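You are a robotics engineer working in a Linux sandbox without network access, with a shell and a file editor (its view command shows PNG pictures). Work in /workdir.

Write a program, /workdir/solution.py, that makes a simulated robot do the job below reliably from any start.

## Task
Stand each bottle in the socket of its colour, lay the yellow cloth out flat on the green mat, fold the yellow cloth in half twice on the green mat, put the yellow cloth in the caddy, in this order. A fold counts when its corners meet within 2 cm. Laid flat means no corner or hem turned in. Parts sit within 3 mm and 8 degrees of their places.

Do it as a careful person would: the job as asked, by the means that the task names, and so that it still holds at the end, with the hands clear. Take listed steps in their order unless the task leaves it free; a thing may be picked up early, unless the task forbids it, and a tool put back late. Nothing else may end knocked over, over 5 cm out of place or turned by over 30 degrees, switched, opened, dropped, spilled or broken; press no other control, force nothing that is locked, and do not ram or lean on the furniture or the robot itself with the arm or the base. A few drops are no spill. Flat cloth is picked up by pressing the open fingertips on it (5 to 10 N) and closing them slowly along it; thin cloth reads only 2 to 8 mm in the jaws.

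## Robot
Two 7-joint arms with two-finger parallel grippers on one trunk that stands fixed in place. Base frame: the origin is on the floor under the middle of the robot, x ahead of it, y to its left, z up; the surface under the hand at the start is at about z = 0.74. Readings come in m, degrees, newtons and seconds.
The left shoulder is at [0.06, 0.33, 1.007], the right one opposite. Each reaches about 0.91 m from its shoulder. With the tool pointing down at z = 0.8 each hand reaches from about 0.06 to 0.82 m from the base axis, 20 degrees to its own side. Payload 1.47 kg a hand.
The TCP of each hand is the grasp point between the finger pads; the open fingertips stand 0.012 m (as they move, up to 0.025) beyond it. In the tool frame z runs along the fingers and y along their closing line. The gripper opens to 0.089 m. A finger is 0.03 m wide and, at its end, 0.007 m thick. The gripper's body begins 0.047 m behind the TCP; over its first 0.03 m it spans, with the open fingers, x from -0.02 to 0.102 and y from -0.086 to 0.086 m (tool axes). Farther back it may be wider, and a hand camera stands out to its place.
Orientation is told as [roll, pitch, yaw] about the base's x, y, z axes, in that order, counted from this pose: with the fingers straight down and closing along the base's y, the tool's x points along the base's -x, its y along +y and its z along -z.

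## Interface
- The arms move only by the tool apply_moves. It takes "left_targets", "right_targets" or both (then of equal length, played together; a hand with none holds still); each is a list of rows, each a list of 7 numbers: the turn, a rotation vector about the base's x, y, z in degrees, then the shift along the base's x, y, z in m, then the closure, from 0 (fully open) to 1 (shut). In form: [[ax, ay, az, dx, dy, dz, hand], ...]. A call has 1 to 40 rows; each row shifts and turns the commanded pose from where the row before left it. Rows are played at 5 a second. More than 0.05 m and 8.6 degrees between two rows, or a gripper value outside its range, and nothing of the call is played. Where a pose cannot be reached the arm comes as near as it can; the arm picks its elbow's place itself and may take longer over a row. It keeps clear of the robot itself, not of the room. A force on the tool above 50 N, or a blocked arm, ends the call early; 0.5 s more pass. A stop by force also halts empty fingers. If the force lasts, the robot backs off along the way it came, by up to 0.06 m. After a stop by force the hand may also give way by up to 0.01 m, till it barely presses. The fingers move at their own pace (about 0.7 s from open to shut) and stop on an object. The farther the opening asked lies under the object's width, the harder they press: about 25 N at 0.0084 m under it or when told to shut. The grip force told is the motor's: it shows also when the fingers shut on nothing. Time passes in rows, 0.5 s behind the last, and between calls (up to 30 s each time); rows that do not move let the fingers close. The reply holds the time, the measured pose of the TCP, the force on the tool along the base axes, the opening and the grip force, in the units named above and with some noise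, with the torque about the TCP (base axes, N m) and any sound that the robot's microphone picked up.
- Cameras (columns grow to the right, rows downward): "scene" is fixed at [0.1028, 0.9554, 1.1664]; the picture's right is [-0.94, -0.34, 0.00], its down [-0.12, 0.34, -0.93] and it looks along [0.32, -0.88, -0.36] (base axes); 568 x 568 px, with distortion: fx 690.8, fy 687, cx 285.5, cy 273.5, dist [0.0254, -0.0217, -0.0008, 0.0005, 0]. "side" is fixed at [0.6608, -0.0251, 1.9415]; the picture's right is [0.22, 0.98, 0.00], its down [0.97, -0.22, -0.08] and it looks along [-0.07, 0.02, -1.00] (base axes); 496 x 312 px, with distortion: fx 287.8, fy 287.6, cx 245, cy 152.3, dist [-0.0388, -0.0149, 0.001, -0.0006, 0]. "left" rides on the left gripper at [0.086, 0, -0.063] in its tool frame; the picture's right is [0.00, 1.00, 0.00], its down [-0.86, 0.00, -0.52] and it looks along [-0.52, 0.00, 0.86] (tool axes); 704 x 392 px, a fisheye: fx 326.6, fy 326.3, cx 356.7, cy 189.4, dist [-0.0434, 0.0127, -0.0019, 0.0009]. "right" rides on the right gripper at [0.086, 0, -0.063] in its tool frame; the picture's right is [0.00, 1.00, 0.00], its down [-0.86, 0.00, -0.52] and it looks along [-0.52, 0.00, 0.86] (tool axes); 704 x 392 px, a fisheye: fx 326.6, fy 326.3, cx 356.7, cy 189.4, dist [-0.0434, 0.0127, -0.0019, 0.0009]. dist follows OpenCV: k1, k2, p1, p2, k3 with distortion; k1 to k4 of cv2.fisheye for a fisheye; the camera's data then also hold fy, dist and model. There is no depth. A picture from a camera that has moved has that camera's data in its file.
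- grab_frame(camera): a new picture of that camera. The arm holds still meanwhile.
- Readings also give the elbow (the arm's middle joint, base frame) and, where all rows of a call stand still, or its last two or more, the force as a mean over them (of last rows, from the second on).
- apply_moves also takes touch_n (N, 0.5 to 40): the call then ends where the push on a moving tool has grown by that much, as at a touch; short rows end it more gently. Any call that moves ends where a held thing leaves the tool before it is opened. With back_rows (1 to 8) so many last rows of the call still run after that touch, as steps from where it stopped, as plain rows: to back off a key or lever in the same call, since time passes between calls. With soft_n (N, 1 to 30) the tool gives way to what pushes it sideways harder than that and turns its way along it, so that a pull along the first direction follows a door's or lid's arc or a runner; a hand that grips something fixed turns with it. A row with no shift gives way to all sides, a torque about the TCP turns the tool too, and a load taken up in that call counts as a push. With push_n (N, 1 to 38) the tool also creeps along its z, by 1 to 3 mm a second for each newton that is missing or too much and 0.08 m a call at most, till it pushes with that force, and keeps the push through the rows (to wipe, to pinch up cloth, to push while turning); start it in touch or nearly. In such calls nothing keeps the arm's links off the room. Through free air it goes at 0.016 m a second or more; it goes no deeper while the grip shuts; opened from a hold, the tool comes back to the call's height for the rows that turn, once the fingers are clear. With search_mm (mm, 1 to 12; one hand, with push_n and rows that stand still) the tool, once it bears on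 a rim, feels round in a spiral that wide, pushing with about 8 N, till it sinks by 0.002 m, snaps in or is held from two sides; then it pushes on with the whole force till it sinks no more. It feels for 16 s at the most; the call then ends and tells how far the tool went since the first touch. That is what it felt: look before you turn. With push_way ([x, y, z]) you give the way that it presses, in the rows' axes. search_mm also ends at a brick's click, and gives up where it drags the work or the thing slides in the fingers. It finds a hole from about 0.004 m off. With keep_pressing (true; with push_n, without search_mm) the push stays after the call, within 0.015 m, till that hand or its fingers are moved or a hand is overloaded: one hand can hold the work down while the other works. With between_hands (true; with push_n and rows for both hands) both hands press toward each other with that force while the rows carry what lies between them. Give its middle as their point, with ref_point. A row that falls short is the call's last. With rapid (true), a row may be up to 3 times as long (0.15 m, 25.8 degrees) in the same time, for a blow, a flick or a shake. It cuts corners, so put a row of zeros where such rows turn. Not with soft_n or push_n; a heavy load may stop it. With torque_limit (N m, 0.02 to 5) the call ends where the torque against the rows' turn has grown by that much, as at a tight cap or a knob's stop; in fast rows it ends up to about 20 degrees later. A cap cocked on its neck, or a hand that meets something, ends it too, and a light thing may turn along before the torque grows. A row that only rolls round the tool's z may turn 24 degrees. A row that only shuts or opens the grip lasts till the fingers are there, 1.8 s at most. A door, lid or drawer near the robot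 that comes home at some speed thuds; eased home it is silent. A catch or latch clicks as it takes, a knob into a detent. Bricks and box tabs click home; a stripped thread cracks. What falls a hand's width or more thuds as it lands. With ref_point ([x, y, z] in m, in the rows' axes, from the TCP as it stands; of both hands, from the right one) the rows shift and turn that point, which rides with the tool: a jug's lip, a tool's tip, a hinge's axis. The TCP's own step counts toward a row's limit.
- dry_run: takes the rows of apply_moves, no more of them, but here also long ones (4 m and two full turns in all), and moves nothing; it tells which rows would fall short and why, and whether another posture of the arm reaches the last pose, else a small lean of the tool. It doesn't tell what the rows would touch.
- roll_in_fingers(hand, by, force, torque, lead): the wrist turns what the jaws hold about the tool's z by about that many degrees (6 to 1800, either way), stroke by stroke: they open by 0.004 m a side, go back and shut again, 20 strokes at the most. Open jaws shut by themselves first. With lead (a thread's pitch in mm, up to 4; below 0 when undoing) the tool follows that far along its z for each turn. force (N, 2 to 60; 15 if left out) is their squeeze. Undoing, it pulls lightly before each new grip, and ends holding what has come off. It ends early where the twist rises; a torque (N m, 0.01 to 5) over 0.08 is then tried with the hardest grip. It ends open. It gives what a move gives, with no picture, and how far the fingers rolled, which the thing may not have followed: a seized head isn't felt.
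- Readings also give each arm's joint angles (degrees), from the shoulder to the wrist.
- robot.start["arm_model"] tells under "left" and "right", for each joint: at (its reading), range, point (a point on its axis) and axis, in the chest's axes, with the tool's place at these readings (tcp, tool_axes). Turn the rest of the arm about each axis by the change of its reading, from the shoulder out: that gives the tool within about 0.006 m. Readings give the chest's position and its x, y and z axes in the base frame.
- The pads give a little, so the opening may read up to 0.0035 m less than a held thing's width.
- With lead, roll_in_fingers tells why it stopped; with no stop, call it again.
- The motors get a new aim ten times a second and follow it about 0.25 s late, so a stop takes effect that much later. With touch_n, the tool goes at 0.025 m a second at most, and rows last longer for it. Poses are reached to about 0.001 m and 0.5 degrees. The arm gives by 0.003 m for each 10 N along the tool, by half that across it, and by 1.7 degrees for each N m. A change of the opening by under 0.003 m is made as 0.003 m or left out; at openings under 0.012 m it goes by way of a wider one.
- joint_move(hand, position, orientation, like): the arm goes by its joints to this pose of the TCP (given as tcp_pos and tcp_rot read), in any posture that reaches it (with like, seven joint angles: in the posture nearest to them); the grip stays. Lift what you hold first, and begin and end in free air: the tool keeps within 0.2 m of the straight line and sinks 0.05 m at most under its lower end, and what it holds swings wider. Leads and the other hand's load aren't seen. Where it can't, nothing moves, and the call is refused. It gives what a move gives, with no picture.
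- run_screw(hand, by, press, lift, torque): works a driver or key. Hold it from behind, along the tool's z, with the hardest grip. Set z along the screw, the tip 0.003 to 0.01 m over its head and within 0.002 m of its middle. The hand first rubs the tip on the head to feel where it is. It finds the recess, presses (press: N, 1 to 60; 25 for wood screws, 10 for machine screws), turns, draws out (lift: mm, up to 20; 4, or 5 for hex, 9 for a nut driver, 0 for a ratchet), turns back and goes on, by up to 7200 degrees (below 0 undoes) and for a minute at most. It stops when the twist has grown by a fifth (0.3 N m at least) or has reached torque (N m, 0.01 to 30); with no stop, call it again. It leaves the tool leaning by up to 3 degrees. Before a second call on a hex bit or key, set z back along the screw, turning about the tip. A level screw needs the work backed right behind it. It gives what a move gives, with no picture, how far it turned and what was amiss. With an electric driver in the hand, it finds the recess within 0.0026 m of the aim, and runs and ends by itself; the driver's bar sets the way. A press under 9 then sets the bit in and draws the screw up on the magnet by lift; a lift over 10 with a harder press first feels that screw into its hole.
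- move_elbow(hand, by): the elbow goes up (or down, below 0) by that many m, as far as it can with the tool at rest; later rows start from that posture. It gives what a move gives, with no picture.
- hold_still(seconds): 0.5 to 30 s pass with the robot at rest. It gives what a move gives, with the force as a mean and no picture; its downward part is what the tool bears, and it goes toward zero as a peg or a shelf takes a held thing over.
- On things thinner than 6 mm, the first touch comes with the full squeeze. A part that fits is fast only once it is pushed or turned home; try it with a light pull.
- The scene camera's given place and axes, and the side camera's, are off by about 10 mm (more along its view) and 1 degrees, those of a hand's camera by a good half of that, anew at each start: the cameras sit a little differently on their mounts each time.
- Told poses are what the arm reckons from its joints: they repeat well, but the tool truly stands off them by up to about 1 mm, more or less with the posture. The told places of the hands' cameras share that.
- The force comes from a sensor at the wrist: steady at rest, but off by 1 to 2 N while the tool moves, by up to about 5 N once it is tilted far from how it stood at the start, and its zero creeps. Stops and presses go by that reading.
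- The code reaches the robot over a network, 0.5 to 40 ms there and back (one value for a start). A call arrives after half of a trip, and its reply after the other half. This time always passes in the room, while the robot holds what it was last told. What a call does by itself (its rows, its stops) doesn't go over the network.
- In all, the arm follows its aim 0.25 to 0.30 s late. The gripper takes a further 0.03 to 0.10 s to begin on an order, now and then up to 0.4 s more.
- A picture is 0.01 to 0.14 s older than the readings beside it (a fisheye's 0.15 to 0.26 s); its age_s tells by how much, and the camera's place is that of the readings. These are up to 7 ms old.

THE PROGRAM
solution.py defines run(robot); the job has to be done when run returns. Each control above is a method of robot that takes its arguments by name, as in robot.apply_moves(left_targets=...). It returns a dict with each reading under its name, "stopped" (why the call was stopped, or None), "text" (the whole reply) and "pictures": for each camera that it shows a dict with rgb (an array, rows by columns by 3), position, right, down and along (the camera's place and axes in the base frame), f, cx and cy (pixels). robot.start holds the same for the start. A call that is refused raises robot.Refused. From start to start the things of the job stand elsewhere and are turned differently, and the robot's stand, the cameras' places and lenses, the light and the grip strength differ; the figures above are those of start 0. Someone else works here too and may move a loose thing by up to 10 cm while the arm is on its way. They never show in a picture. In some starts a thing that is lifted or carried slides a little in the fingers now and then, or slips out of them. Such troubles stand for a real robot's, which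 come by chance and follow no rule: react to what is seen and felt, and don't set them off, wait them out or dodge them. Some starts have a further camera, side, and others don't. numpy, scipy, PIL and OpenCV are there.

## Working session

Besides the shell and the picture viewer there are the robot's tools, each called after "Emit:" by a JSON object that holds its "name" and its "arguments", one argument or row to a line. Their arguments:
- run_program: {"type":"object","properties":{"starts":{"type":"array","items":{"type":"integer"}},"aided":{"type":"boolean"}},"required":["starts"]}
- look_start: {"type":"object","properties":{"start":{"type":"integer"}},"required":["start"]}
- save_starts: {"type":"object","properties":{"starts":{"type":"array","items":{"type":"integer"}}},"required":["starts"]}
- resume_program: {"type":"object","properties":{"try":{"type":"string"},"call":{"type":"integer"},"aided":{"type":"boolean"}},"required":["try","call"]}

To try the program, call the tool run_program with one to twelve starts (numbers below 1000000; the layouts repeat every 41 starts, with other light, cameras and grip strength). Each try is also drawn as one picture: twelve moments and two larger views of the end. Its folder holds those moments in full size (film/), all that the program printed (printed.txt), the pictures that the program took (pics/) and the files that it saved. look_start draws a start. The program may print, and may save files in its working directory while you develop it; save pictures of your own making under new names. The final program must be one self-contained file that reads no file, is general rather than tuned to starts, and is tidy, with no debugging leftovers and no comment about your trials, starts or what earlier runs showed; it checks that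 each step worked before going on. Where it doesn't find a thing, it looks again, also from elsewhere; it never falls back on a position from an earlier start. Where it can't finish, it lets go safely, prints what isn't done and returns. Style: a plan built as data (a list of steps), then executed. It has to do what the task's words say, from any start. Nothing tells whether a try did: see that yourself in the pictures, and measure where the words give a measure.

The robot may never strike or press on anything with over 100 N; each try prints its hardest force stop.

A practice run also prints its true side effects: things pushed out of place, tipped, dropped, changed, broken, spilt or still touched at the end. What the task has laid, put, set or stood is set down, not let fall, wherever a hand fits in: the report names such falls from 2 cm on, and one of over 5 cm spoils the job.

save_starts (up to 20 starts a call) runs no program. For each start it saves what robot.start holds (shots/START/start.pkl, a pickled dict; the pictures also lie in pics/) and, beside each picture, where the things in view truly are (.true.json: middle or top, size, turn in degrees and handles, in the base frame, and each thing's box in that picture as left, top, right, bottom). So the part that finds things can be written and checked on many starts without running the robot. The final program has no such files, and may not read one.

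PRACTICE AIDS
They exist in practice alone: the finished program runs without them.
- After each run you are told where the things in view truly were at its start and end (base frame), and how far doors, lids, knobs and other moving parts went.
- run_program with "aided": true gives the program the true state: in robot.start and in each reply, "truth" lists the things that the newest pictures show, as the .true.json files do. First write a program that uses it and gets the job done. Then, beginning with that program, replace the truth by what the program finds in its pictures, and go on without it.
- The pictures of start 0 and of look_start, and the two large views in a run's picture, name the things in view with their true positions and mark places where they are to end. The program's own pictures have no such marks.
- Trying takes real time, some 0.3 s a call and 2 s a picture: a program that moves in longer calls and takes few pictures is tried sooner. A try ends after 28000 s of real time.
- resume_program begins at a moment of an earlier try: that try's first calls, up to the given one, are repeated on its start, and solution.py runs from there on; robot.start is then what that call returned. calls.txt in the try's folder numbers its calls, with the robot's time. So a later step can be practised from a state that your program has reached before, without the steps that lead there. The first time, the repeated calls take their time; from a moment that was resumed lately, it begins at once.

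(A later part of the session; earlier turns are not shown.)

```bash
cd /workdir; cat > dev/summ.py <<'E'
import json,pickle,glob,os,sys
import numpy as np
for s in sorted(int(x) for x in os.listdir('shots')):
    d=pickle.load(open(f'shots/{s}/start.pkl','rb'))
    T={}
    for f in glob.glob(f'shots/{s}/pics/*.true.json'):
        for t in json.load(open(f))['things']: T[t['name']]=t
    c=T['yellow cloth'];m=T['green mat'];k=T['care caddy']
    print(s,'side' in d['pictures'],'mat',m['top'],m['yaw'],'caddy',k['centre'][:2],k['yaw'],'cloth',c['centre'][:2],c['lies_open'],c['top_z'],[n for n in T if 'bottle' not in n and n not in('yellow cloth','green mat','care caddy','caddy','folded red jersey')], d['left_tcp_rot'])
E
python3 dev/summ.py; cat > dev/mont.py <<'E'
import sys,cv2,numpy as np
def mont(files,out,cols,w=None,labels=None):
    ims=[cv2.imread(f) if isinstance(f,str) else f for f in files]
    if w is None: w=ims[0].shape[1]
    h=int(ims[0].shape[0]*w/ims[0].shape[1])
    ims=[cv2.resize(i,(w,h),interpolation=cv2.INTER_AREA) for i in ims]
    for k,i in enumerate(ims):
        cv2.putText(i,str(labels[k]) if labels else str(k),(4,16),0,0.55,(255,0,255),2)
    while len(ims)%cols: ims.append(np.zeros_like(ims[0]))
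    cv2.imwrite(out,np.vstack([np.hstack(ims[r:r+cols]) for r in range(0,len(ims),cols)]))
if __name__=='__main__':
    mont(sys.argv[4:],sys.argv[1],int(sys.argv[2]),int(sys.argv[3]),[f.split('/')[-1][:-4] for f in sys.argv[4:]])
E
python3 -c "
import sys; sys.path.insert(0,'dev')
from mont import mont
mont([f'shots/{s}/pics/000_side.png' for s in range(20)],'dev/m1.png',4,496)
mont([f'shots/{s}/pics/000_left.png' for s in range(12)],'dev/m2.png',3,640)
"
```

```text
0 True mat [0.61, 0.125, 0.74] -90.0 caddy [0.489, 0.027] -85.0 cloth [0.545, 0.326] 0.32 0.799 ['red junior jersey'] [0.0, 0.0, 0.0]
1 True mat [0.56, 0.125, 0.74] -90.0 caddy [0.46, -0.075] -90.0 cloth [0.503, 0.299] 0.3 0.799 [] [0.0, 0.0, 0.1]
2 True mat [0.56, 0.125, 0.74] -90.0 caddy [0.46, -0.075] -90.0 cloth [0.505, 0.372] 0.27 0.802 [] [0.0, 0.0, 0.0]
3 True mat [0.51, 0.125, 0.74] -90.0 caddy [0.41, -0.075] -90.0 cloth [0.466, 0.319] 0.3 0.811 ['red junior jersey'] [0.0, 0.0, 0.1]
4 True mat [0.56, 0.125, 0.74] -90.0 caddy [0.46, -0.075] -90.0 cloth [0.498, 0.275] 0.32 0.797 [] [0.0, 0.0, 0.0]
5 True mat [0.56, 0.125, 0.74] -90.0 caddy [0.436, 0.016] -87.0 cloth [0.495, 0.326] 0.32 0.798 [] [0.0, 0.0, 0.0]
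6 True mat [0.56, 0.125, 0.74] -90.0 caddy [0.46, -0.075] -90.0 cloth [0.531, 0.331] 0.31 0.797 [] [0.1, 0.0, 0.0]
7 True mat [0.56, 0.125, 0.74] -90.0 caddy [0.46, -0.075] -90.0 cloth [0.501, 0.369] 0.29 0.806 [] [0.0, 0.0, 0.0]
8 True mat [0.61, 0.125, 0.74] -90.0 caddy [0.603, 0.044] 89.0 cloth [0.545, 0.326] 0.31 0.799 [] [0.0, 0.0, 0.0]
9 True mat [0.56, 0.125, 0.74] -90.0 caddy [0.46, -0.075] -90.0 cloth [0.53, 0.347] 0.19 0.823 [] [0.0, 0.1, 0.0]
10 True mat [0.56, 0.125, 0.74] -90.0 caddy [0.493, 0.031] -93.0 cloth [0.495, 0.326] 0.32 0.798 ['red junior jersey'] [0.0, 0.0, 0.0]
11 True mat [0.56, 0.025, 0.74] -90.0 caddy [0.442, -0.053] -99.0 cloth [0.494, 0.226] 0.31 0.803 [] [0.0, 0.0, 0.0]
12 True mat [0.56, 0.125, 0.74] -90.0 caddy [0.44, 0.003] 3.0 cloth [0.495, 0.326] 0.32 0.798 [] [0.0, 0.0, 0.0]
13 True mat [0.56, 0.125, 0.74] -90.0 caddy [0.46, -0.075] -90.0 cloth [0.524, 0.317] 0.3 0.801 [] [0.0, 0.0, 0.0]
14 True mat [0.56, 0.125, 0.74] -90.0 caddy [0.46, -0.075] -90.0 cloth [0.529, 0.298] 0.29 0.806 ['red junior jersey'] [0.0, -0.1, -0.2]
15 True mat [0.56, 0.125, 0.74] -90.0 caddy [0.46, -0.075] -90.0 cloth [0.482, 0.352] 0.3 0.788 [] [0.0, -0.1, 0.0]
16 True mat [0.56, 0.125, 0.74] -90.0 caddy [0.46, -0.075] -90.0 cloth [0.479, 0.331] 0.32 0.805 [] [0.0, 0.0, 0.0]
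17 True mat [0.56, 0.125, 0.74] -90.0 caddy [0.428, -0.085] 91.0 cloth [0.495, 0.326] 0.32 0.798 [] [0.0, 0.0, 0.0]
18 True mat [0.56, 0.125, 0.74] -90.0 caddy [0.439, 0.054] -81.0 cloth [0.5, 0.326] 0.21 0.805 ['red junior jersey', 'scrap tin', 'pedal leaflet', 'new bearing'] [0.0, 0.0, 0.0]
19 True mat [0.51, 0.025, 0.74] -90.0 caddy [0.41, -0.175] -90.0 cloth [0.449, 0.246] 0.31 0.798 ['red junior jersey'] [0.0, 0.0, 0.0]
20 True mat [0.61, 0.125, 0.74] -90.0 caddy [0.586, 0.063] -176.0 cloth [0.544, 0.33] 0.31 0.808 [] [-0.2, 0.1, 0.4]
21 True mat [0.56, 0.125, 0.74] -90.0 caddy [0.46, -0.075] -90.0 cloth [0.471, 0.305] 0.26 0.803 [] [0.0, 0.0, 0.1]
22 True mat [0.51, 0.125, 0.74] -90.0 caddy [0.455, 0.043] -178.0 cloth [0.445, 0.326] 0.32 0.798 ['red junior jersey', 'scrap tin', 'new bearing', 'short black stem'] [-0.1, 0.0, 0.1]
23 True mat [0.56, 0.125, 0.74] -90.0 caddy [0.449, 0.03] 85.0 cloth [0.495, 0.326] 0.32 0.798 [] [0.1, 0.0, -0.1]
24 True mat [0.61, 0.125, 0.74] -90.0 caddy [0.51, -0.075] -90.0 cloth [0.504, 0.279] 0.29 0.796 [] [0.0, 0.0, 0.0]
25 True mat [0.56, 0.125, 0.74] -90.0 caddy [0.46, -0.075] -90.0 cloth [0.536, 0.301] 0.26 0.818 [] [0.0, 0.0, 0.1]
26 True mat [0.61, 0.125, 0.74] -90.0 caddy [0.51, -0.075] -90.0 cloth [0.551, 0.304] 0.22 0.801 [] [0.0, 0.0, 0.1]
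27 True mat [0.56, 0.125, 0.74] -90.0 caddy [0.424, 0.03] 92.0 cloth [0.495, 0.326] 0.32 0.798 [] [0.0, 0.0, 0.1]
28 True mat [0.61, 0.125, 0.74] -90.0 caddy [0.51, -0.075] -90.0 cloth [0.542, 0.258] 0.31 0.794 [] [-0.1, -0.1, 0.0]
29 True mat [0.56, 0.125, 0.74] -90.0 caddy [0.46, -0.075] -90.0 cloth [0.501, 0.314] 0.19 0.821 [] [0.0, 0.0, -0.1]
30 True mat [0.51, 0.125, 0.74] -90.0 caddy [0.41, -0.075] -90.0 cloth [0.439, 0.302] 0.26 0.791 [] [0.1, 0.1, 0.0]
31 True mat [0.56, 0.075, 0.74] -90.0 caddy [0.46, -0.125] -90.0 cloth [0.47, 0.241] 0.29 0.8 ['red junior jersey'] [0.0, 0.0, 0.1]
32 True mat [0.51, 0.075, 0.74] -90.0 caddy [0.424, -0.007] -86.0 cloth [0.447, 0.279] 0.31 0.806 ['red junior jersey'] [0.0, 0.0, 0.0]
33 True mat [0.56, 0.125, 0.74] -90.0 caddy [0.485, 0.061] -175.0 cloth [0.496, 0.327] 0.31 0.808 [] [0.1, 0.0, 0.2]
34 True mat [0.61, 0.025, 0.74] -90.0 caddy [0.51, -0.175] -90.0 cloth [0.558, 0.262] 0.25 0.802 [] [-0.1, -0.2, 0.0]
35 True mat [0.56, 0.125, 0.74] -90.0 caddy [0.46, -0.075] -90.0 cloth [0.516, 0.354] 0.32 0.799 [] [0.0, 0.1, 0.1]
36 True mat [0.56, 0.125, 0.74] -90.0 caddy [0.422, -0.035] 88.0 cloth [0.495, 0.326] 0.32 0.798 [] [0.1, 0.0, 0.1]
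37 True mat [0.56, 0.125, 0.74] -90.0 caddy [0.46, -0.075] -90.0 cloth [0.516, 0.294] 0.19 0.814 [] [0.0, 0.0, 0.0]
38 True mat [0.61, 0.125, 0.74] -90.0 caddy [0.51, -0.075] -90.0 cloth [0.508, 0.328] 0.32 0.792 [] [0.0, 0.0, 0.0]
39 True mat [0.61, 0.125, 0.74] -90.0 caddy [0.597, 0.038] 171.0 cloth [0.545, 0.326] 0.32 0.799 ['red junior jersey'] [0.0, 0.0, 0.0]
40 True mat [0.56, 0.125, 0.74] -90.0 caddy [0.46, -0.075] -90.0 cloth [0.531, 0.316] 0.33 0.793 [] [0.0, 0.0, 0.0]
41 True mat [0.61, 0.125, 0.74] -90.0 caddy [0.489, 0.027] -85.0 cloth [0.545, 0.326] 0.32 0.799 [] [0.0, -0.2, 0.0]
42 True mat [0.56, 0.125, 0.74] -90.0 caddy [0.46, -0.075] -90.0 cloth [0.503, 0.298] 0.3 0.799 [] [0.0, 0.0, 0.0]
43 True mat [0.56, 0.125, 0.74] -90.0 caddy [0.46, -0.075] -90.0 cloth [0.505, 0.371] 0.27 0.802 [] [0.0, 0.0, 0.0]
44 True mat [0.51, 0.125, 0.74] -90.0 caddy [0.41, -0.075] -90.0 cloth [0.466, 0.319] 0.3 0.811 [] [0.0, 0.0, 0.0]
45 True mat [0.56, 0.125, 0.74] -90.0 caddy [0.46, -0.075] -90.0 cloth [0.498, 0.275] 0.32 0.797 [] [0.0, 0.0, 0.0]
46 True mat [0.56, 0.125, 0.74] -90.0 caddy [0.436, 0.016] -87.0 cloth [0.495, 0.326] 0.32 0.798 [] [0.0, 0.0, 0.0]
49 True mat [0.61, 0.125, 0.74] -90.0 caddy [0.603, 0.044] 89.0 cloth [0.545, 0.326] 0.31 0.799 [] [0.0, 0.0, 0.1]
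53 True mat [0.56, 0.125, 0.74] -90.0 caddy [0.44, 0.003] 3.0 cloth [0.495, 0.326] 0.32 0.798 [] [0.0, 0.0, 0.0]
58 True mat [0.56, 0.125, 0.74] -90.0 caddy [0.428, -0.085] 91.0 cloth [0.495, 0.326] 0.32 0.798 [] [0.0, 0.0, 0.0]
```

```bash
cd /workdir; ls dev
```

```text
m1.png
m2.png
mont.py
summ.py
```

View /workdir/dev/m1.png

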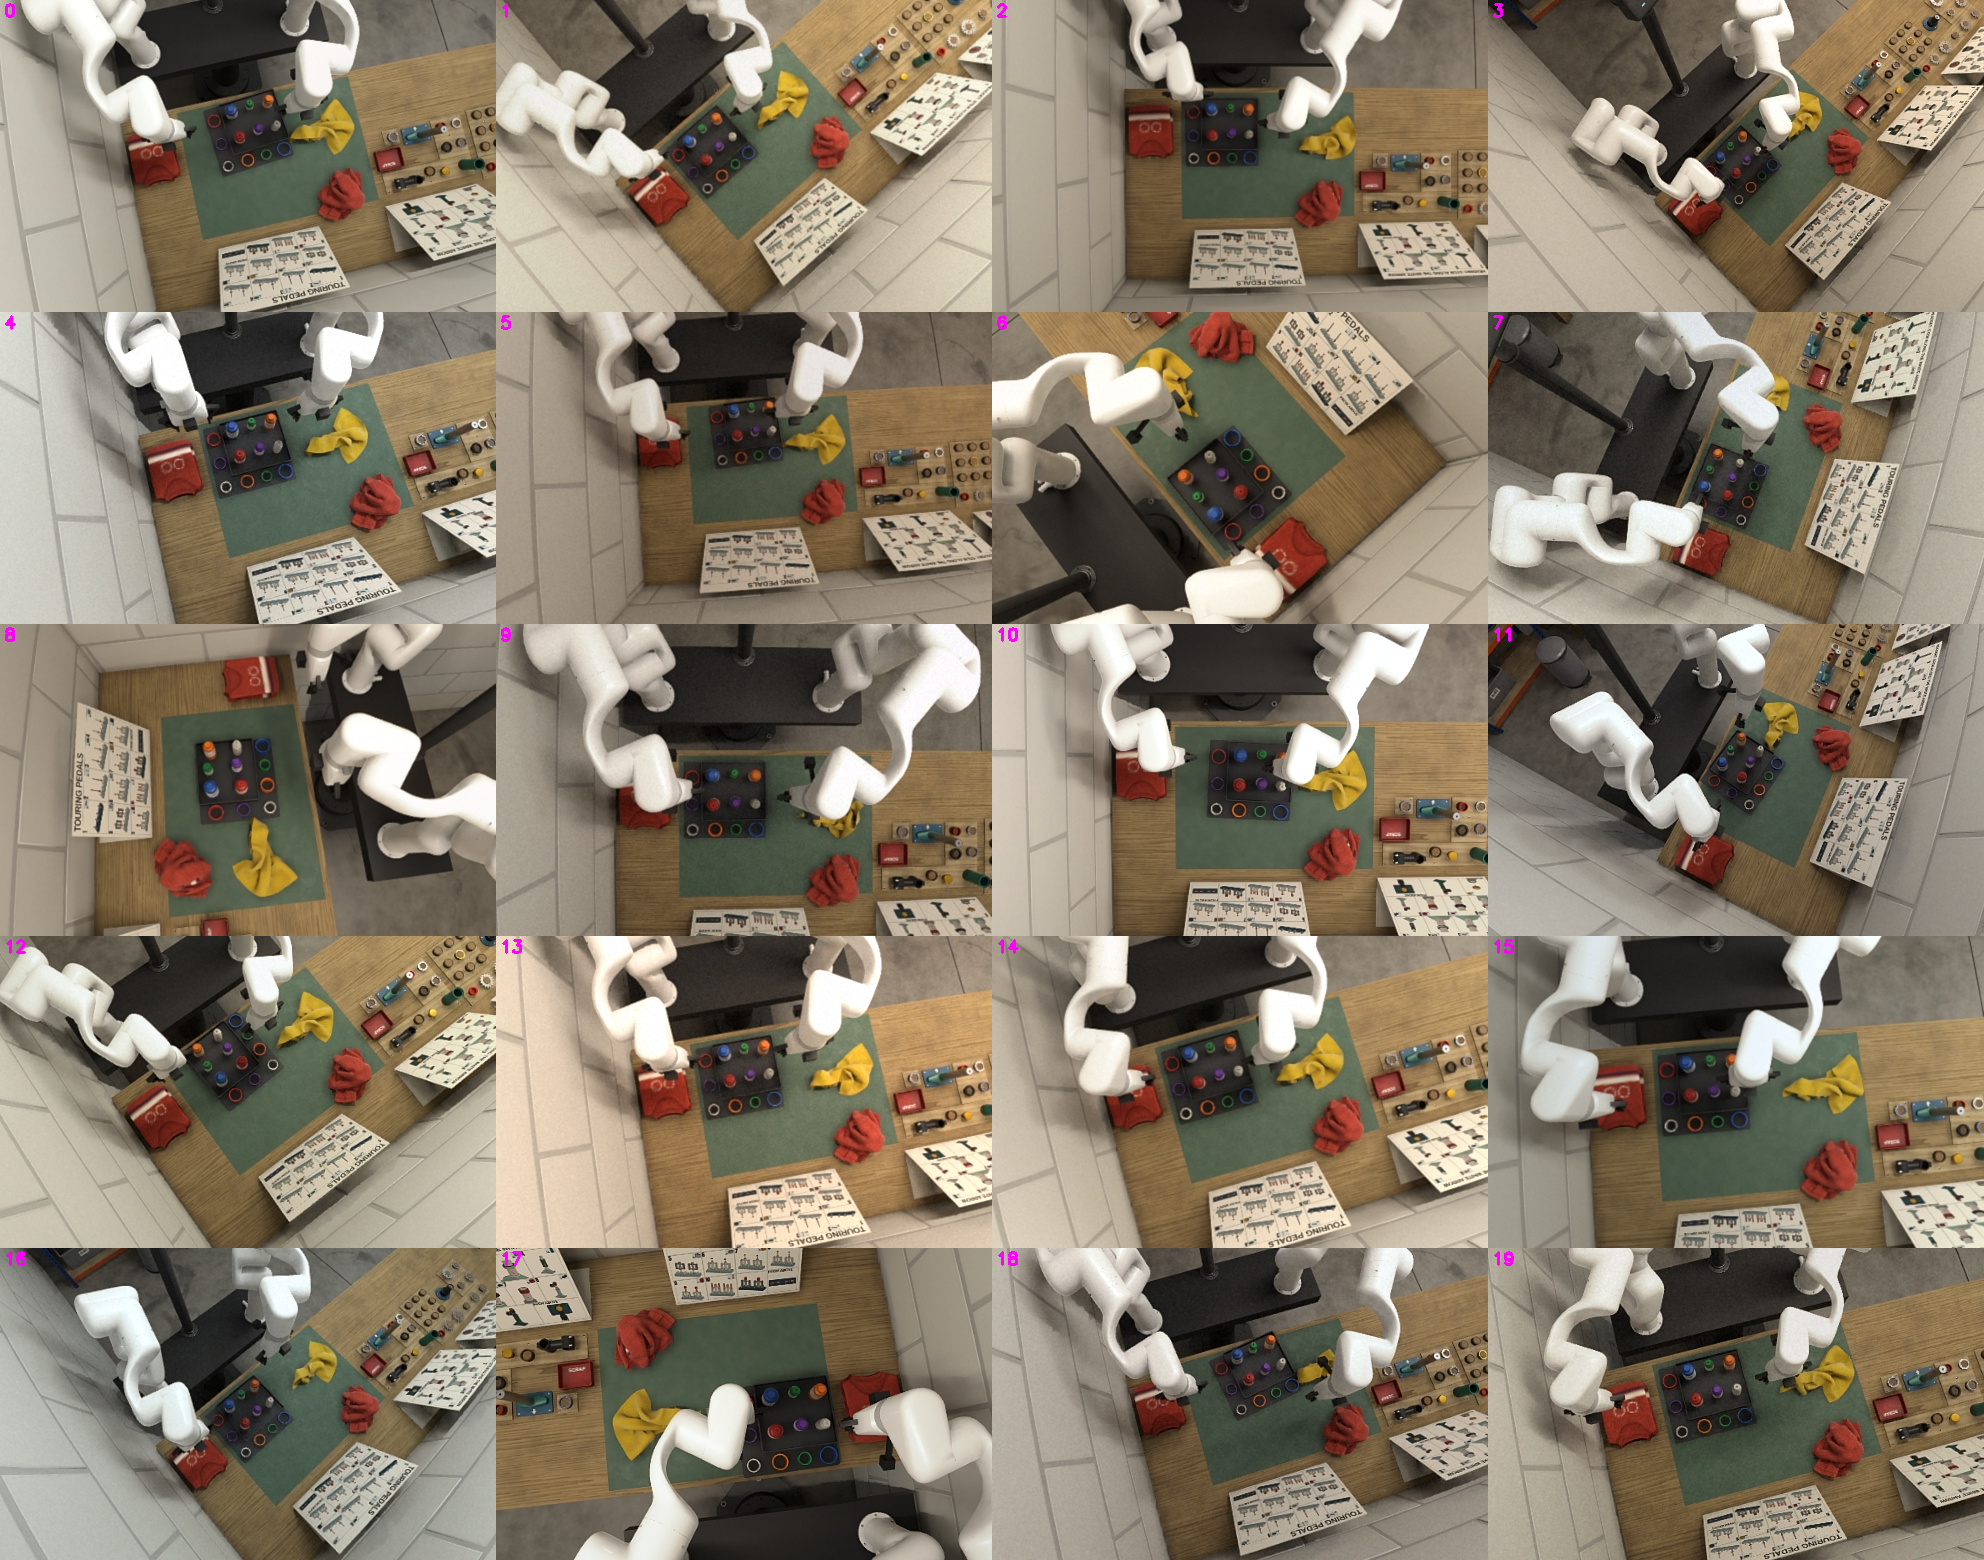

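View /workdir/dev/m2.png

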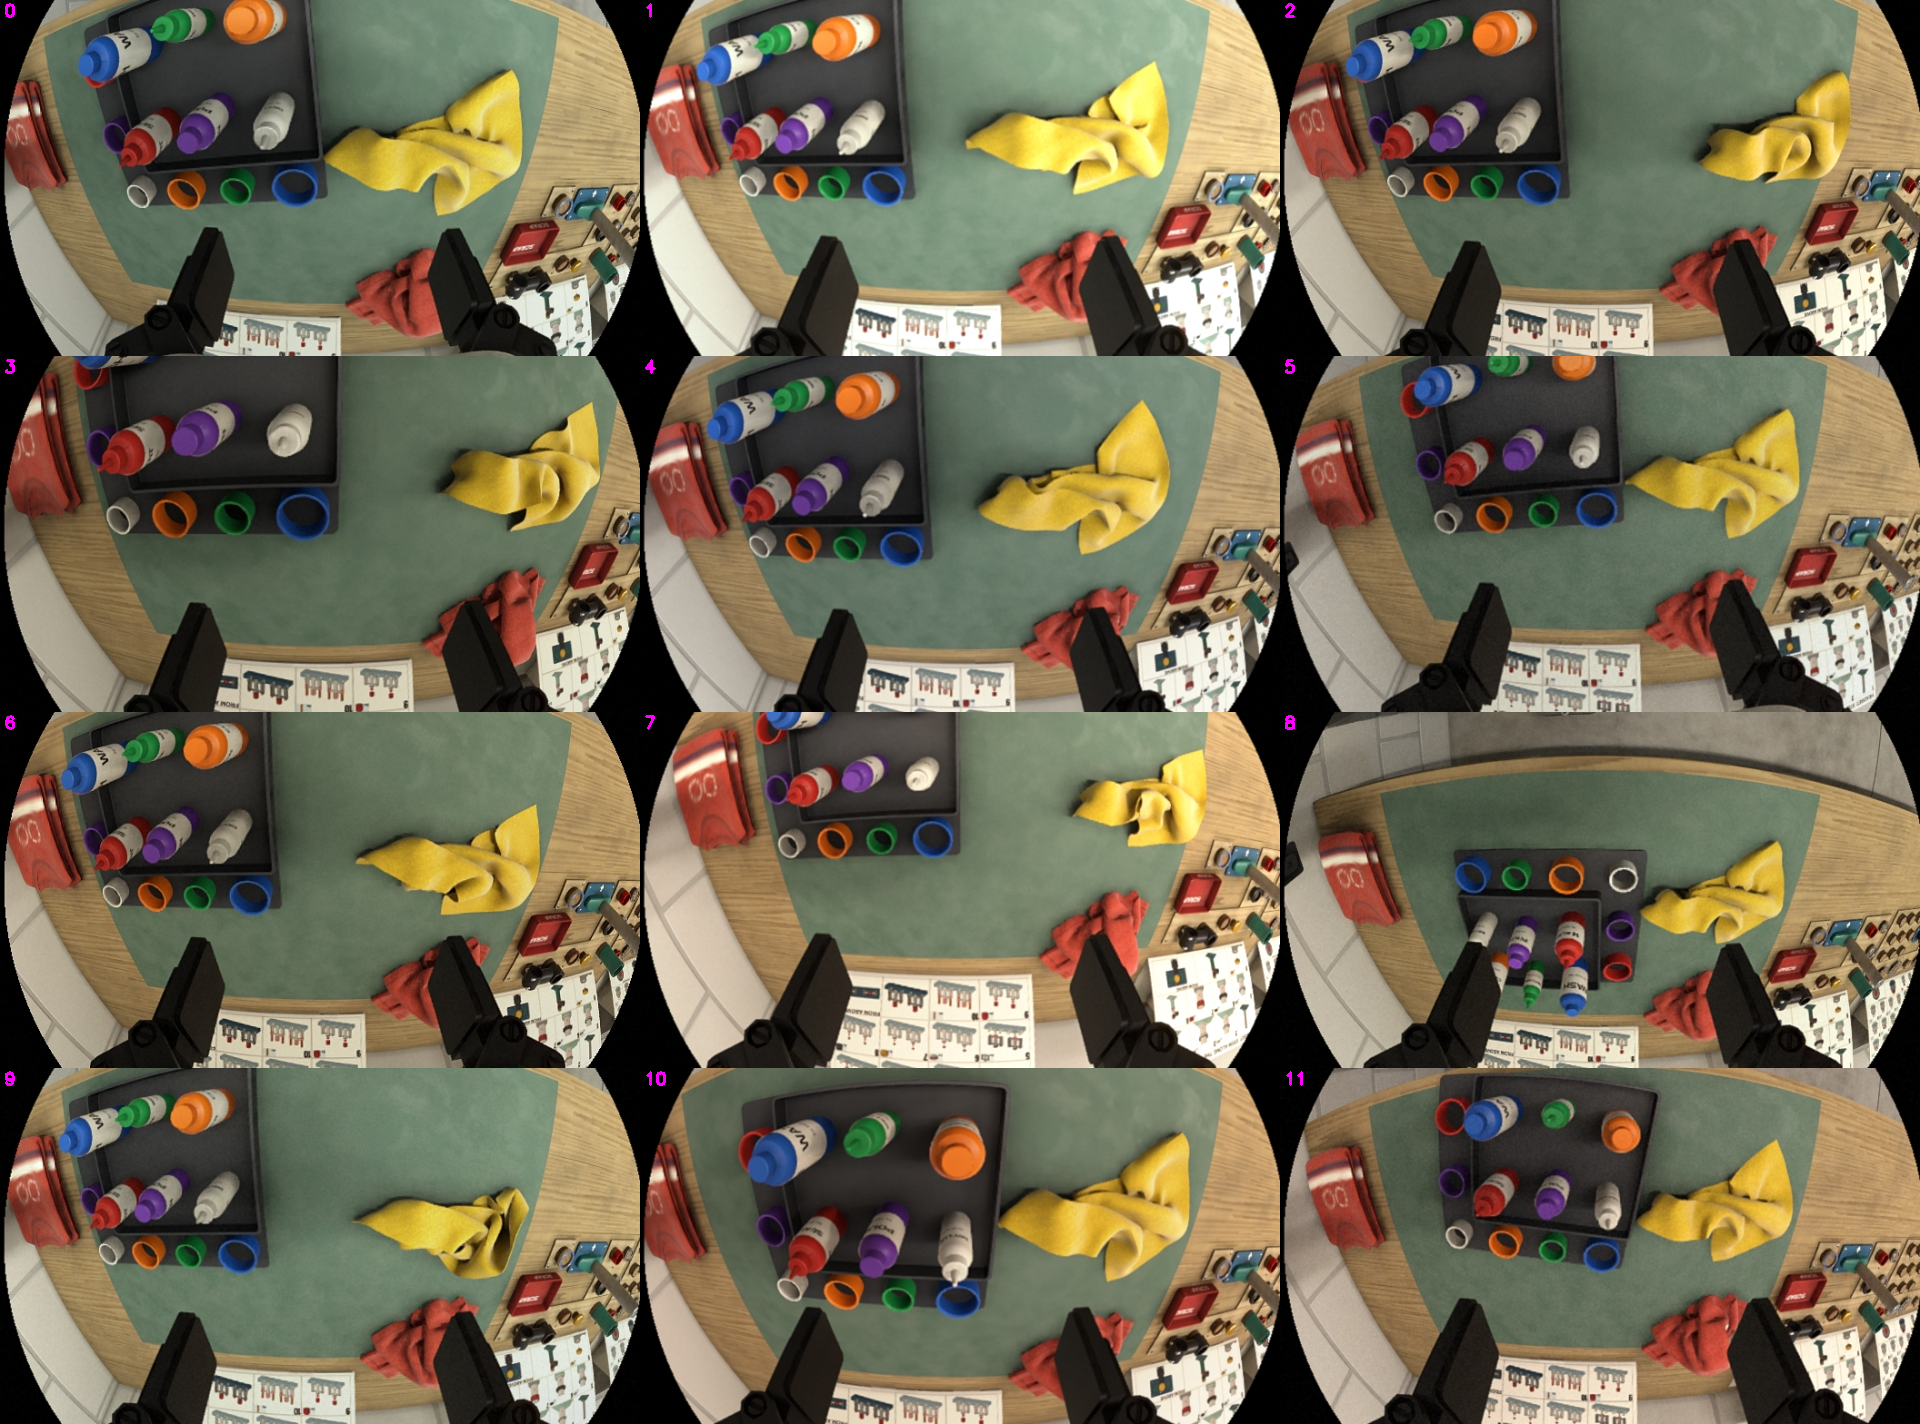

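```bash
cd /workdir; cat > dev/base.py <<'E'
import time, pickle, os
import numpy as np, cv2
from scipy.spatial.transform import Rotation as Rot

DOWN = np.diag([-1.0, 1.0, -1.0])
def rpy_to_R(rpy): return Rot.from_euler('xyz', rpy, degrees=True).as_matrix() @ DOWN
def R_to_rpy(R): return Rot.from_matrix(R @ DOWN).as_euler('xyz', degrees=True)
def ori(yaw=0, pitch=0, roll=0): return rpy_to_R([roll, pitch, yaw])

class Bot:
    def __init__(s, robot):
        s.r = robot; s.last = robot.start; s.n = 0
        s.grip = {h: float(np.clip(1 - s.last[h+'_finger_gap']/0.089, 0, 1)) for h in ('left','right')}
        for h in s.grip:
            if s.last[h+'_finger_force']>3: s.grip[h]=1.0
            if s.grip[h]<0.02: s.grip[h]=0.0
    def pos(s, h): return np.array(s.last[h+'_tcp_pos'])
    def R(s, h): return rpy_to_R(s.last[h+'_tcp_rot'])
    def rows(s, h, pos, R, grip, n):
        dp = (np.array(pos)-s.pos(h))/n if pos is not None else np.zeros(3)
        rv = Rot.from_matrix(R @ s.R(h).T).as_rotvec(degrees=True)/n if R is not None else np.zeros(3)
        g0 = s.grip[h]; g1 = g0 if grip is None else grip
        return [[*map(float,rv), *map(float,dp), float(g0+(g1-g0)*(i+1)/n)] for i in range(n)]
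    def move(s, step=0.04, n=1, **goals):
        opts = {k: goals.pop(k) for k in list(goals) if k not in ('left','right')}
        goals = {h: (tuple(g)+(None,None))[:3] for h,g in goals.items()}
        for h,(p,R,g) in goals.items():
            if p is not None: n = max(n, int(np.ceil(np.linalg.norm(np.array(p)-s.pos(h))/step)))
            if R is not None: n = max(n, int(np.ceil(np.degrees(Rot.from_matrix(R @ s.R(h).T).magnitude())/8.0)))
        rows = {h+'_targets': s.rows(h,*g,n) for h,g in goals.items()}
        for i in range(0,n,40):
            t=time.time()
            s.last = s.r.apply_moves(**{k:v[i:i+40] for k,v in rows.items()}, **opts)
            if s.last['stopped']: break
        for h,g in goals.items():
            if g[2] is not None: s.grip[h]=g[2]
        print('move n',n,'t',s.last['time_s'],'real %.1f'%(time.time()-t),'stop',s.last['stopped'],'pics',list(s.last.get('pictures',{})),*[(h,s.last[h+'_tcp_pos'],s.last[h+'_tcp_rot'],'F',s.last[h+'_force'],'gap',s.last[h+'_finger_gap'],s.last[h+'_finger_force']) for h in goals])
        return s.last
    def snap(s, cam, name=None):
        t=time.time()
        r = s.r.grab_frame(camera=cam)
        s.n += 1
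        d = dict(r); d['state']={k:v for k,v in s.last.items() if k!='pictures'}
        pickle.dump(d, open('%s.pkl'%(name or 'v%02d_%s'%(s.n,cam)),'wb'))
        s.snapr=r
        return r
    def cloth(s, r=None):
        r = r or s.snapr
        tr = r.get('truth')
        if isinstance(tr,dict): tr=tr.get('things',tr)
        for t in tr or []:
            if t['name']=='yellow cloth': return t
E
cat > dev/t1.py <<'E'
def run(robot):
    print(os.getcwd(), os.listdir('.'), os.path.exists('/workdir/dev/base.py'))
    b=Bot(robot)
    print(robot.start['truth'])
    print([m for m in dir(robot) if not m.startswith('_')])
    b.move(right=([0.35,-0.42,1.05],ori(0)))
    print(b.last['text']); print(b.last.keys())
    k=0
    for p,R in [([0.46,-0.07,1.02],ori(0,25)),([0.52,-0.07,0.93],ori(0,25)),([0.55,-0.07,0.93],ori(-45,25)),([0.46,-0.10,0.98],ori(-90,25)),([0.46,-0.04,0.98],ori(45,25)),([0.40,0.13,0.85],ori(-90,-45))]:
        b.move(left=(p,R))
        t=time.time(); r=b.snap('left'); print('snap real',time.time()-t, r.keys(), r.get('time_s'))
    print(r['text'])
    b.move(left=([0.45,0.3,1.0],ori(0,25)))
    b.snap('left'); print(b.cloth())
E
cat dev/base.py dev/t1.py > solution.py
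```

```text
(no output)
```

Emit:
{"name": "run_program", "arguments": {
  "starts": [1],
  "aided": true
}}

```text
start 1: the program ran to its end; ended at 17 s after 15 calls; force stops 0; side effects: none; picture: runs/004_start1/film.png
truly, at the start (base frame, m): bike wash bottle middle [0.368, -0.117, 0.803], turned -110.0 degrees; wet lube bottle middle [0.36, -0.039, 0.799], turned -97.0 degrees; chain cleaner bottle middle [0.37, 0.035, 0.798], turned -84.0 degrees; dry lube bottle middle [0.472, 0.037, 0.799], turned -70.0 degrees; frame polish bottle middle [0.465, -0.035, 0.794], turned -70.0 degrees; tyre sealant bottle middle [0.474, -0.115, 0.801], turned -70.0 degrees; yellow cloth middle [0.503, 0.299, 0.76], its own corners [[0.525, 0.154, 0.741], [0.514, 0.3, 0.741], [0.388, 0.401, 0.741], [0.598, 0.312, 0.741]], 30% lying open; green mat top [0.56, 0.125, 0.74], turned -90.0 degrees; caddy top [0.425, -0.041, 0.744], turned -90.0 degrees; folded red jersey middle [0.455, -0.375, 0.771], turned -89.0 degrees; care caddy middle [0.46, -0.075, 0.755], turned -90.0 degrees; folded red jersey middle [0.465, -0.37, 0.75], turned -91.0 degrees
truly, at the end (base frame, m): bike wash bottle middle [0.368, -0.117, 0.803], turned -110.0 degrees; wet lube bottle middle [0.36, -0.039, 0.799], turned -97.0 degrees; chain cleaner bottle middle [0.37, 0.035, 0.798], turned -84.0 degrees; dry lube bottle middle [0.472, 0.037, 0.799], turned -70.0 degrees; frame polish bottle middle [0.465, -0.035, 0.794], turned -70.0 degrees; tyre sealant bottle middle [0.474, -0.115, 0.801], turned -70.0 degrees; yellow cloth middle [0.503, 0.299, 0.76], its own corners [[0.525, 0.154, 0.741], [0.514, 0.3, 0.741], [0.388, 0.401, 0.741], [0.598, 0.312, 0.741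]], 30% lying open; green mat top [0.56, 0.125, 0.74], turned -90.0 degrees; caddy top [0.425, -0.041, 0.744], turned -90.0 degrees; folded red jersey middle [0.455, -0.375, 0.771], turned -89.0 degrees; folded red jersey middle [0.465, -0.37, 0.75], turned -91.0 degrees; red junior jersey middle [0.773, 0.35, 0.772], its own corners (two of the hem, then the upper outer ends) [[0.694, 0.345, 0.741], [0.766, 0.354, 0.741], [0.822, 0.251, 0.741], [0.718, 0.426, 0.741]], the middle of its top edge [0.857, 0.327, 0.745], 21% lying open; care caddy middle [0.46, -0.075, 0.755], turned -90.0 degrees; new bearing middle [0.588, 0.613, 0.762], turned -90.0 degrees; scrap tin middle [0.675, 0.575, 0.754], turned -90.0 degrees
was blocked; the commanded pose is now the measured one
dict_keys(['stopped', 'text', 'time_s', 'left_tcp_pos', 'left_tcp_rot', 'left_force', 'left_moment', 'left_finger_gap', 'left_finger_force', 'left_joint angles', 'left_elbow', 'right_tcp_pos', 'right_tcp_rot', 'right_force', 'right_moment', 'right_finger_gap', 'right_finger_force', 'right_joint angles', 'right_elbow', "right joints allow a turn about the tool's z of", 'the right forearm leant on something, up to 43 N', 'chest position', 'chest axes', 'hardest press of base, trunk or arm so far', 'stops so far', 'stopped in row 4 (right hand)', 'truth', 'pictures'])
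move n 6 t 4.0 real 1.0 stop None pics [] ('left', [0.4602, -0.0702, 1.0199], [0.0, 25.2, 0.0], 'F', [-0.4, 0.0, -0.2], 'gap', 0.0889, 0.0)
snap real 1.5708017349243164 dict_keys(['stopped', 'text', 'taken', 'truth', 'pictures']) None
move n 3 t 5.3 real 0.8 stop None pics [] ('left', [0.5195, -0.0694, 0.9298], [-0.1, 24.8, -0.1], 'F', [-0.1, -0.3, -0.4], 'gap', 0.0889, 0.1)
snap real 1.5733885765075684 dict_keys(['stopped', 'text', 'taken', 'truth', 'pictures']) None
move n 6 t 6.2 real 0.6 stop None pics [] ('left', [0.5223, -0.0695, 0.9297], [-0.1, 24.8, -4.0], 'F', [-0.1, 0.2, -0.5], 'gap', 0.0889, 0.1)
snap real 1.1813454627990723 dict_keys(['stopped', 'text', 'taken', 'truth', 'pictures']) None
move n 11 t 7.0 real 0.6 stop None pics [] ('left', [0.5196, -0.0699, 0.9308], [0.0, 24.7, -5.2], 'F', [-0.2, -0.4, -0.3], 'gap', 0.0889, 0.1)
snap real 1.1934986114501953 dict_keys(['stopped', 'text', 'taken', 'truth', 'pictures']) None
move n 7 t 9.1 real 1.2 stop None pics [] ('left', [0.4611, -0.0387, 0.9804], [-0.2, 25.1, 44.9], 'F', [0.1, 0.0, 0.6], 'gap', 0.0889, 0.0)
snap real 1.1890358924865723 dict_keys(['stopped', 'text', 'taken', 'truth', 'pictures']) None
move n 18 t 14.6 real 3.1 stop None pics [] ('left', [0.4103, 0.1002, 0.8727], [-15.7, -35.7, -59.4], 'F', [0.2, -0.1, -0.1], 'gap', 0.0889, 0.1)
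snap real 1.5199825763702393 dict_keys(['stopped', 'text', 'taken', 'truth', 'pictures']) None
taken
move n 11 t 17.4 real 1.5 stop None pics [] ('left', [0.45, 0.3007, 1.0004], [0.1, 24.9, 0.2], 'F', [-0.1, -0.3, -0.2], 'gap', 0.0889, 0.1)
{'name': 'yellow cloth', 'centre': [0.503, 0.299, 0.76], 'corners': [[0.388, 0.401, 0.741], [0.512, 0.152, 0.748], [0.598, 0.312, 0.741], [0.53, 0.426, 0.783]], 'top_z': 0.799, 'own_corners': [[0.525, 0.154, 0.741], [0.514, 0.3, 0.741], [0.388, 0.401, 0.741], [0.598, 0.312, 0.741]], 'lies_open': 0.3}
```

```bash
cd /workdir; ls runs/004_start1 runs/004_start1/*/; cut -c1-400 runs/004_start1/printed.txt | head -40; cat runs/004_start1/calls.txt | cut -c1-300
```

```text
runs/004_start1:
calls.txt
film
film.png
pics
printed.txt
solution.py
v01_left.pkl
v02_left.pkl
v03_left.pkl
v04_left.pkl
v05_left.pkl
v06_left.pkl
v07_left.pkl

runs/004_start1/film/:
00_0s.png
01_0s.png
02_5s.png
03_5s.png
04_5s.png
05_5s.png
06_15s.png
07_15s.png
08_15s.png
09_15s.png
10_17s.png
11_17s.png

runs/004_start1/pics/:
000_left.json
000_left.png
000_right.json
000_right.png
000_scene.json
000_scene.png
000_side.json
000_side.png
003_left.json
003_left.png
006_left.json
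006_left.png
008_left.json
008_left.png
010_left.json
010_left.png
012_left.json
012_left.png
015_left.json
015_left.png
017_left.json
017_left.png
/workdir/runs/004_start1 ['.link', 'solution.py', 'printed.txt', 'pics'] True
[{'name': 'bike wash bottle', 'centre': [0.368, -0.117, 0.803], 'size': [0.045, 0.045, 0.118], 'yaw': -110.0, 'tilt': 0, 'foot_top_z': [0.744, 0.862]}, {'name': 'wet lube bottle', 'centre': [0.36, -0.039, 0.799], 'size': [0.031, 0.031, 0.11], 'yaw': -97.0, 'tilt': 0, 'foot_top_z': [0.744, 0.854]}, {'name': 'chain cleaner bottle', 'centre': [0.37, 0.035, 0.798], 'size': [0.04, 0.04, 0.108], 'yaw': 
['Refused', 'start']
move n 5 t 2.0 real 1.1 stop stopped in row 4 (right hand): the arm was blocked; the commanded pose is now the measured one pics [] ('right', [0.3745, -0.3122, 1.0694], [0.1, 0.3, 0.1], 'F', [-0.3, 0.3, 0.3], 'gap', 0.0889, 0.1)
time_s: 2.0
left_tcp_pos: [0.4368, 0.1528, 1.0227]
left_tcp_rot: [0.0, 0.0, 0.1]
left_force: [-0.3, -0.1, 0.0]
left_moment: [0.0, -0.03, 0.0]
left_finger_gap: 0.0889
left_finger_force: 0.0
left_joint angles: [39.9, -12.2, -13.4, 120.3, -3.0, 71.6, -152.2]
left_elbow: [0.0579, 0.3471, 1.3041]
right_tcp_pos: [0.3745, -0.3122, 1.0694]
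right_tcp_rot: [0.1, 0.3, 0.1]
right_force: [-0.3, 0.3, 0.3]
right_moment: [-0.05, -0.05, 0.01]
right_finger_gap: 0.0889
right_finger_force: 0.1
right_joint angles: [13.6, -32.0, -7.7, 129.1, -4.0, 83.0, -172.5]
right_elbow: [-0.0469, -0.363, 1.2831]
right joints allow a turn about the tool's z of: [360.0, -80.0]
the right forearm leant on something, up to 43 N
chest position: [0.0001, -0.0002, 1.0069]
chest axes: [[1.0, 0.0, 0.0], [0.0, 1.0, 0.0001], [0.0, -0.0001, 1.0]]
hardest press of base, trunk or arm so far: 43 N
stops so far: 1
stopped in row 4 (right hand): the arm was blocked; the commanded pose is now the measured one
dict_keys(['stopped', 'text', 'time_s', 'left_tcp_pos', 'left_tcp_rot', 'left_force', 'left_moment', 'left_finger_gap', 'left_finger_force', 'left_joint angles', 'left_elbow', 'right_tcp_pos', 'right_tcp_rot', 'right_force', 'right_moment', 'right_finger_gap', 'right_finger_force', 'right_joint angles', 'right_elbow', "right joints allow a turn about the tool's z of", 'the right forearm leant on s
move n 6 t 4.0 real 1.0 stop None pics [] ('left', [0.4602, -0.0702, 1.0199], [0.0, 25.2, 0.0], 'F', [-0.4, 0.0, -0.2], 'gap', 0.0889, 0.0)
snap real 1.5708017349243164 dict_keys(['stopped', 'text', 'taken', 'truth', 'pictures']) None
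move n 3 t 5.3 real 0.8 stop None pics [] ('left', [0.5195, -0.0694, 0.9298], [-0.1, 24.8, -0.1], 'F', [-0.1, -0.3, -0.4], 'gap', 0.0889, 0.1)
snap real 1.5733885765075684 dict_keys(['stopped', 'text', 'taken', 'truth', 'pictures']) None
move n 6 t 6.2 real 0.6 stop None pics [] ('left', [0.5223, -0.0695, 0.9297], [-0.1, 24.8, -4.0], 'F', [-0.1, 0.2, -0.5], 'gap', 0.0889, 0.1)
snap real 1.1813454627990723 dict_keys(['stopped', 'text', 'taken', 'truth', 'pictures']) None
move n 11 t 7.0 real 0.6 stop None pics [] ('left', [0.5196, -0.0699, 0.9308], [0.0, 24.7, -5.2], 'F', [-0.2, -0.4, -0.3], 'gap', 0.0889, 0.1)
snap real 1.1934986114501953 dict_keys(['stopped', 'text', 'taken', 'truth', 'pictures']) None
move n 7 t 9.1 real 1.2 stop None pics [] ('left', [0.4611, -0.0387, 0.9804], [-0.2, 25.1, 44.9], 'F', [0.1, 0.0, 0.6], 'gap', 0.0889, 0.0)
snap real 1.1890358924865723 dict_keys(['stopped', 'text', 'taken', 'truth', 'pictures']) None
move n 18 t 14.6 real 3.1 stop None pics [] ('left', [0.4103, 0.1002, 0.8727], [-15.7, -35.7, -59.4], 'F', [0.2, -0.1, -0.1], 'gap', 0.0889, 0.1)
1 2.0 s apply_moves
2 4.0 s apply_moves
3 4.0 s grab_frame
4 5.3 s apply_moves
5 5.3 s grab_frame
6 6.2 s apply_moves
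7 6.2 s grab_frame
8 7.0 s apply_moves
9 7.0 s grab_frame
10 9.1 s apply_moves
11 9.1 s grab_frame
12 14.6 s apply_moves
13 14.6 s grab_frame
14 17.4 s apply_moves
15 17.4 s grab_frame
```

View /workdir/runs/004_start1/film.png

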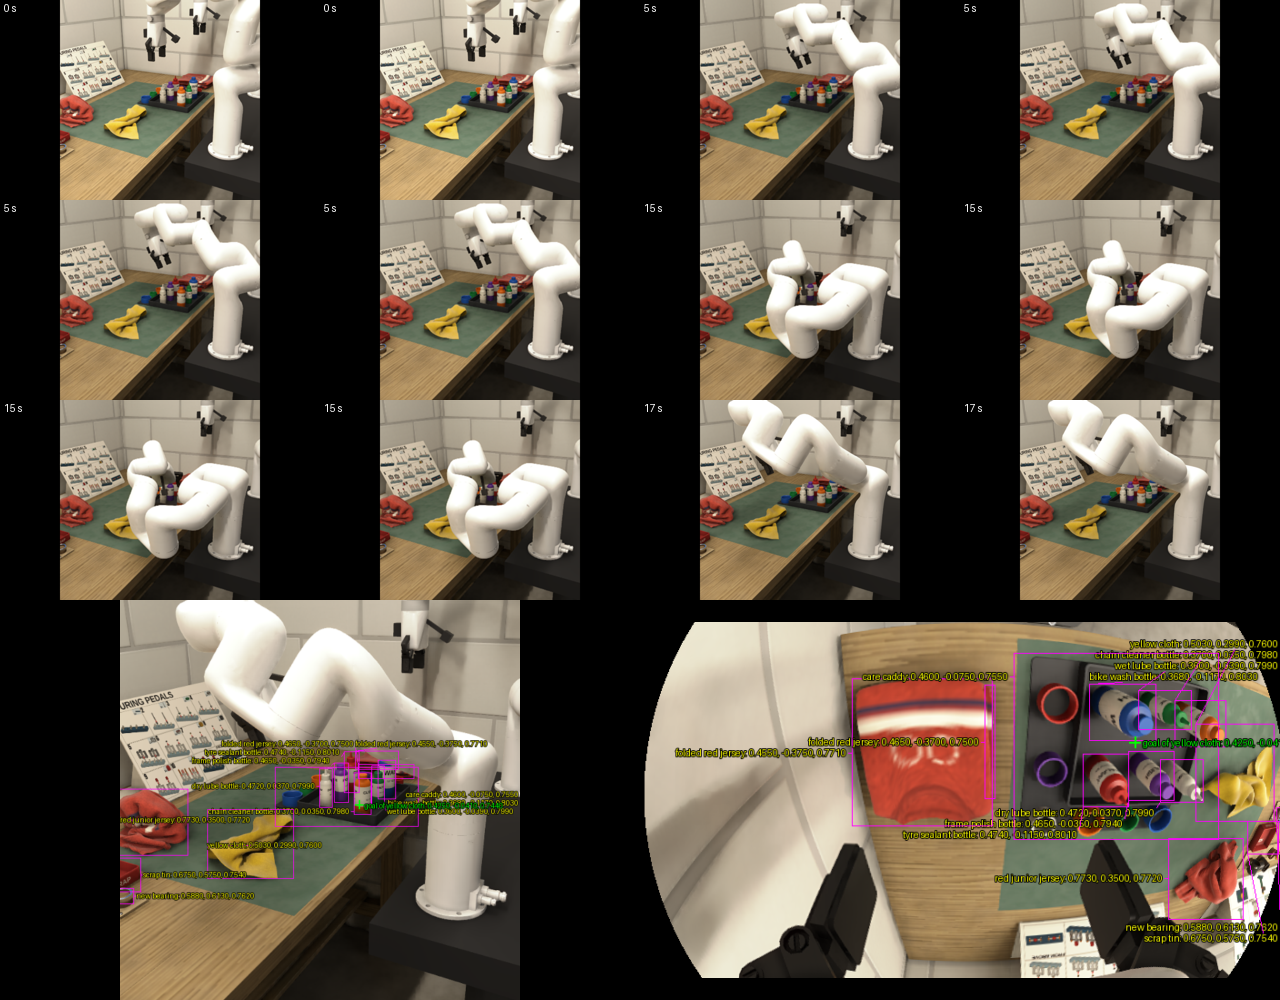

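```bash
cd /workdir; python3 dev/mont.py dev/m1.png 2 704 runs/004_start1/pics/0{03,06,10,12,15,17}_left.png; python3 -c "
import pickle
for i in (3,4,6):
    d=pickle.load(open('runs/004_start1/v0%d_left.pkl'%i,'rb')); print(d['state']['text'][:900].replace('\n',' | '), d['state']['text'][900:])
"
```

```text
time_s: 6.2 | left_tcp_pos: [0.5223, -0.0695, 0.9297] | left_tcp_rot: [-0.1, 24.8, -4.0] | left_force: [-0.1, 0.2, -0.5] | left_moment: [-0.02, 0.0, 0.01] | left_finger_gap: 0.0889 | left_finger_force: 0.1 | left_joint angles: [35.7, 62.8, -2.3, 25.8, 15.5, 112.4, -146.5] | left_elbow: [0.2922, 0.1662, 1.094] | left hand out of reach, approached as far as the arm can: row 1 (row 1: the arm is stretched; short by 0.003 m and 4.0 degrees) | right_tcp_pos: [0.3745, -0.3121, 1.0694] | right_tcp_rot: [0.0, 0.2, 0.2] | right_force: [-0.3, 0.4, 0.2] | right_moment: [-0.06, -0.04, 0.0] | right_finger_gap: 0.0889 | right_finger_force: 0.0 | right_joint angles: [13.7, -32.1, -7.7, 129.1, -4.1, 83.0, -172.5] | right_elbow: [-0.0469, -0.363, 1.2831] | left joints allow a turn about the tool's z of: [30.0, -320.0] | chest position: [0.0001, -0.0001, 1.0069] | chest axes: [[1.0, 0.0, 0.0], [0.0, 1.0, 0.0], [0.0, 0.0, 1.0]] | hardest press of  base, trunk or arm so far: 43 N
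stops so far: 1
time_s: 7.0 | left_tcp_pos: [0.5196, -0.0699, 0.9308] | left_tcp_rot: [0.0, 24.7, -5.2] | left_force: [-0.2, -0.4, -0.3] | left_moment: [0.05, -0.01, -0.02] | left_finger_gap: 0.0889 | left_finger_force: 0.1 | left_joint angles: [36.0, 63.1, -2.2, 25.0, 15.0, 113.1, -147.2] | left_elbow: [0.2919, 0.1641, 1.0932] | left hand out of reach, approached as far as the arm can: row 1 (row 1: the arm is stretched; short by 0.006 m and 6.0 degrees) | right_tcp_pos: [0.3745, -0.312, 1.0694] | right_tcp_rot: [0.0, 0.2, 0.2] | right_force: [-0.3, 0.6, 0.1] | right_moment: [-0.08, -0.05, 0.0] | right_finger_gap: 0.0889 | right_finger_force: 0.1 | right_joint angles: [13.7, -32.1, -7.7, 129.1, -4.0, 83.0, -172.5] | right_elbow: [-0.0469, -0.363, 1.2831] | left joints allow a turn about the tool's z of: [30.0, -320.0] | chest position: [0.0001, -0.0001, 1.0069] | chest axes: [[1.0, 0.0, 0.0], [0.0, 1.0, 0.0], [0.0, 0.0, 1.0]] | hardest press o f base, trunk or arm so far: 43 N
stops so far: 1
time_s: 14.6 | left_tcp_pos: [0.4103, 0.1002, 0.8727] | left_tcp_rot: [-15.7, -35.7, -59.4] | left_force: [0.2, -0.1, -0.1] | left_moment: [0.01, 0.03, -0.01] | left_finger_gap: 0.0889 | left_finger_force: 0.1 | left_joint angles: [-75.3, 106.1, 95.4, 146.1, -84.3, 69.1, -175.6] | left_elbow: [0.1819, 0.5899, 0.9311] | left hand out of reach, approached as far as the arm can: row 16 (row 16: joint 7 at its end (1 is at the shoulder); short by 0.012 m and 7.0 degrees) | right_tcp_pos: [0.3745, -0.3119, 1.0694] | right_tcp_rot: [0.0, 0.2, 0.2] | right_force: [-0.4, 0.2, 0.4] | right_moment: [-0.03, -0.06, 0.01] | right_finger_gap: 0.0889 | right_finger_force: 0.0 | right_joint angles: [13.7, -32.1, -7.7, 129.1, -4.0, 83.0, -172.5] | right_elbow: [-0.0469, -0.363, 1.2831] | left joints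 allow a turn about the tool's z of: [0.0, -360.0] | chest position: [0.0001, -0.0001, 1.0069] | chest axes: [[1.0, 0.0, 0.0], [0.0, 1.0, 0.0], [0. 0, 0.0, 1.0]]
hardest press of base, trunk or arm so far: 43 N
stops so far: 1
```

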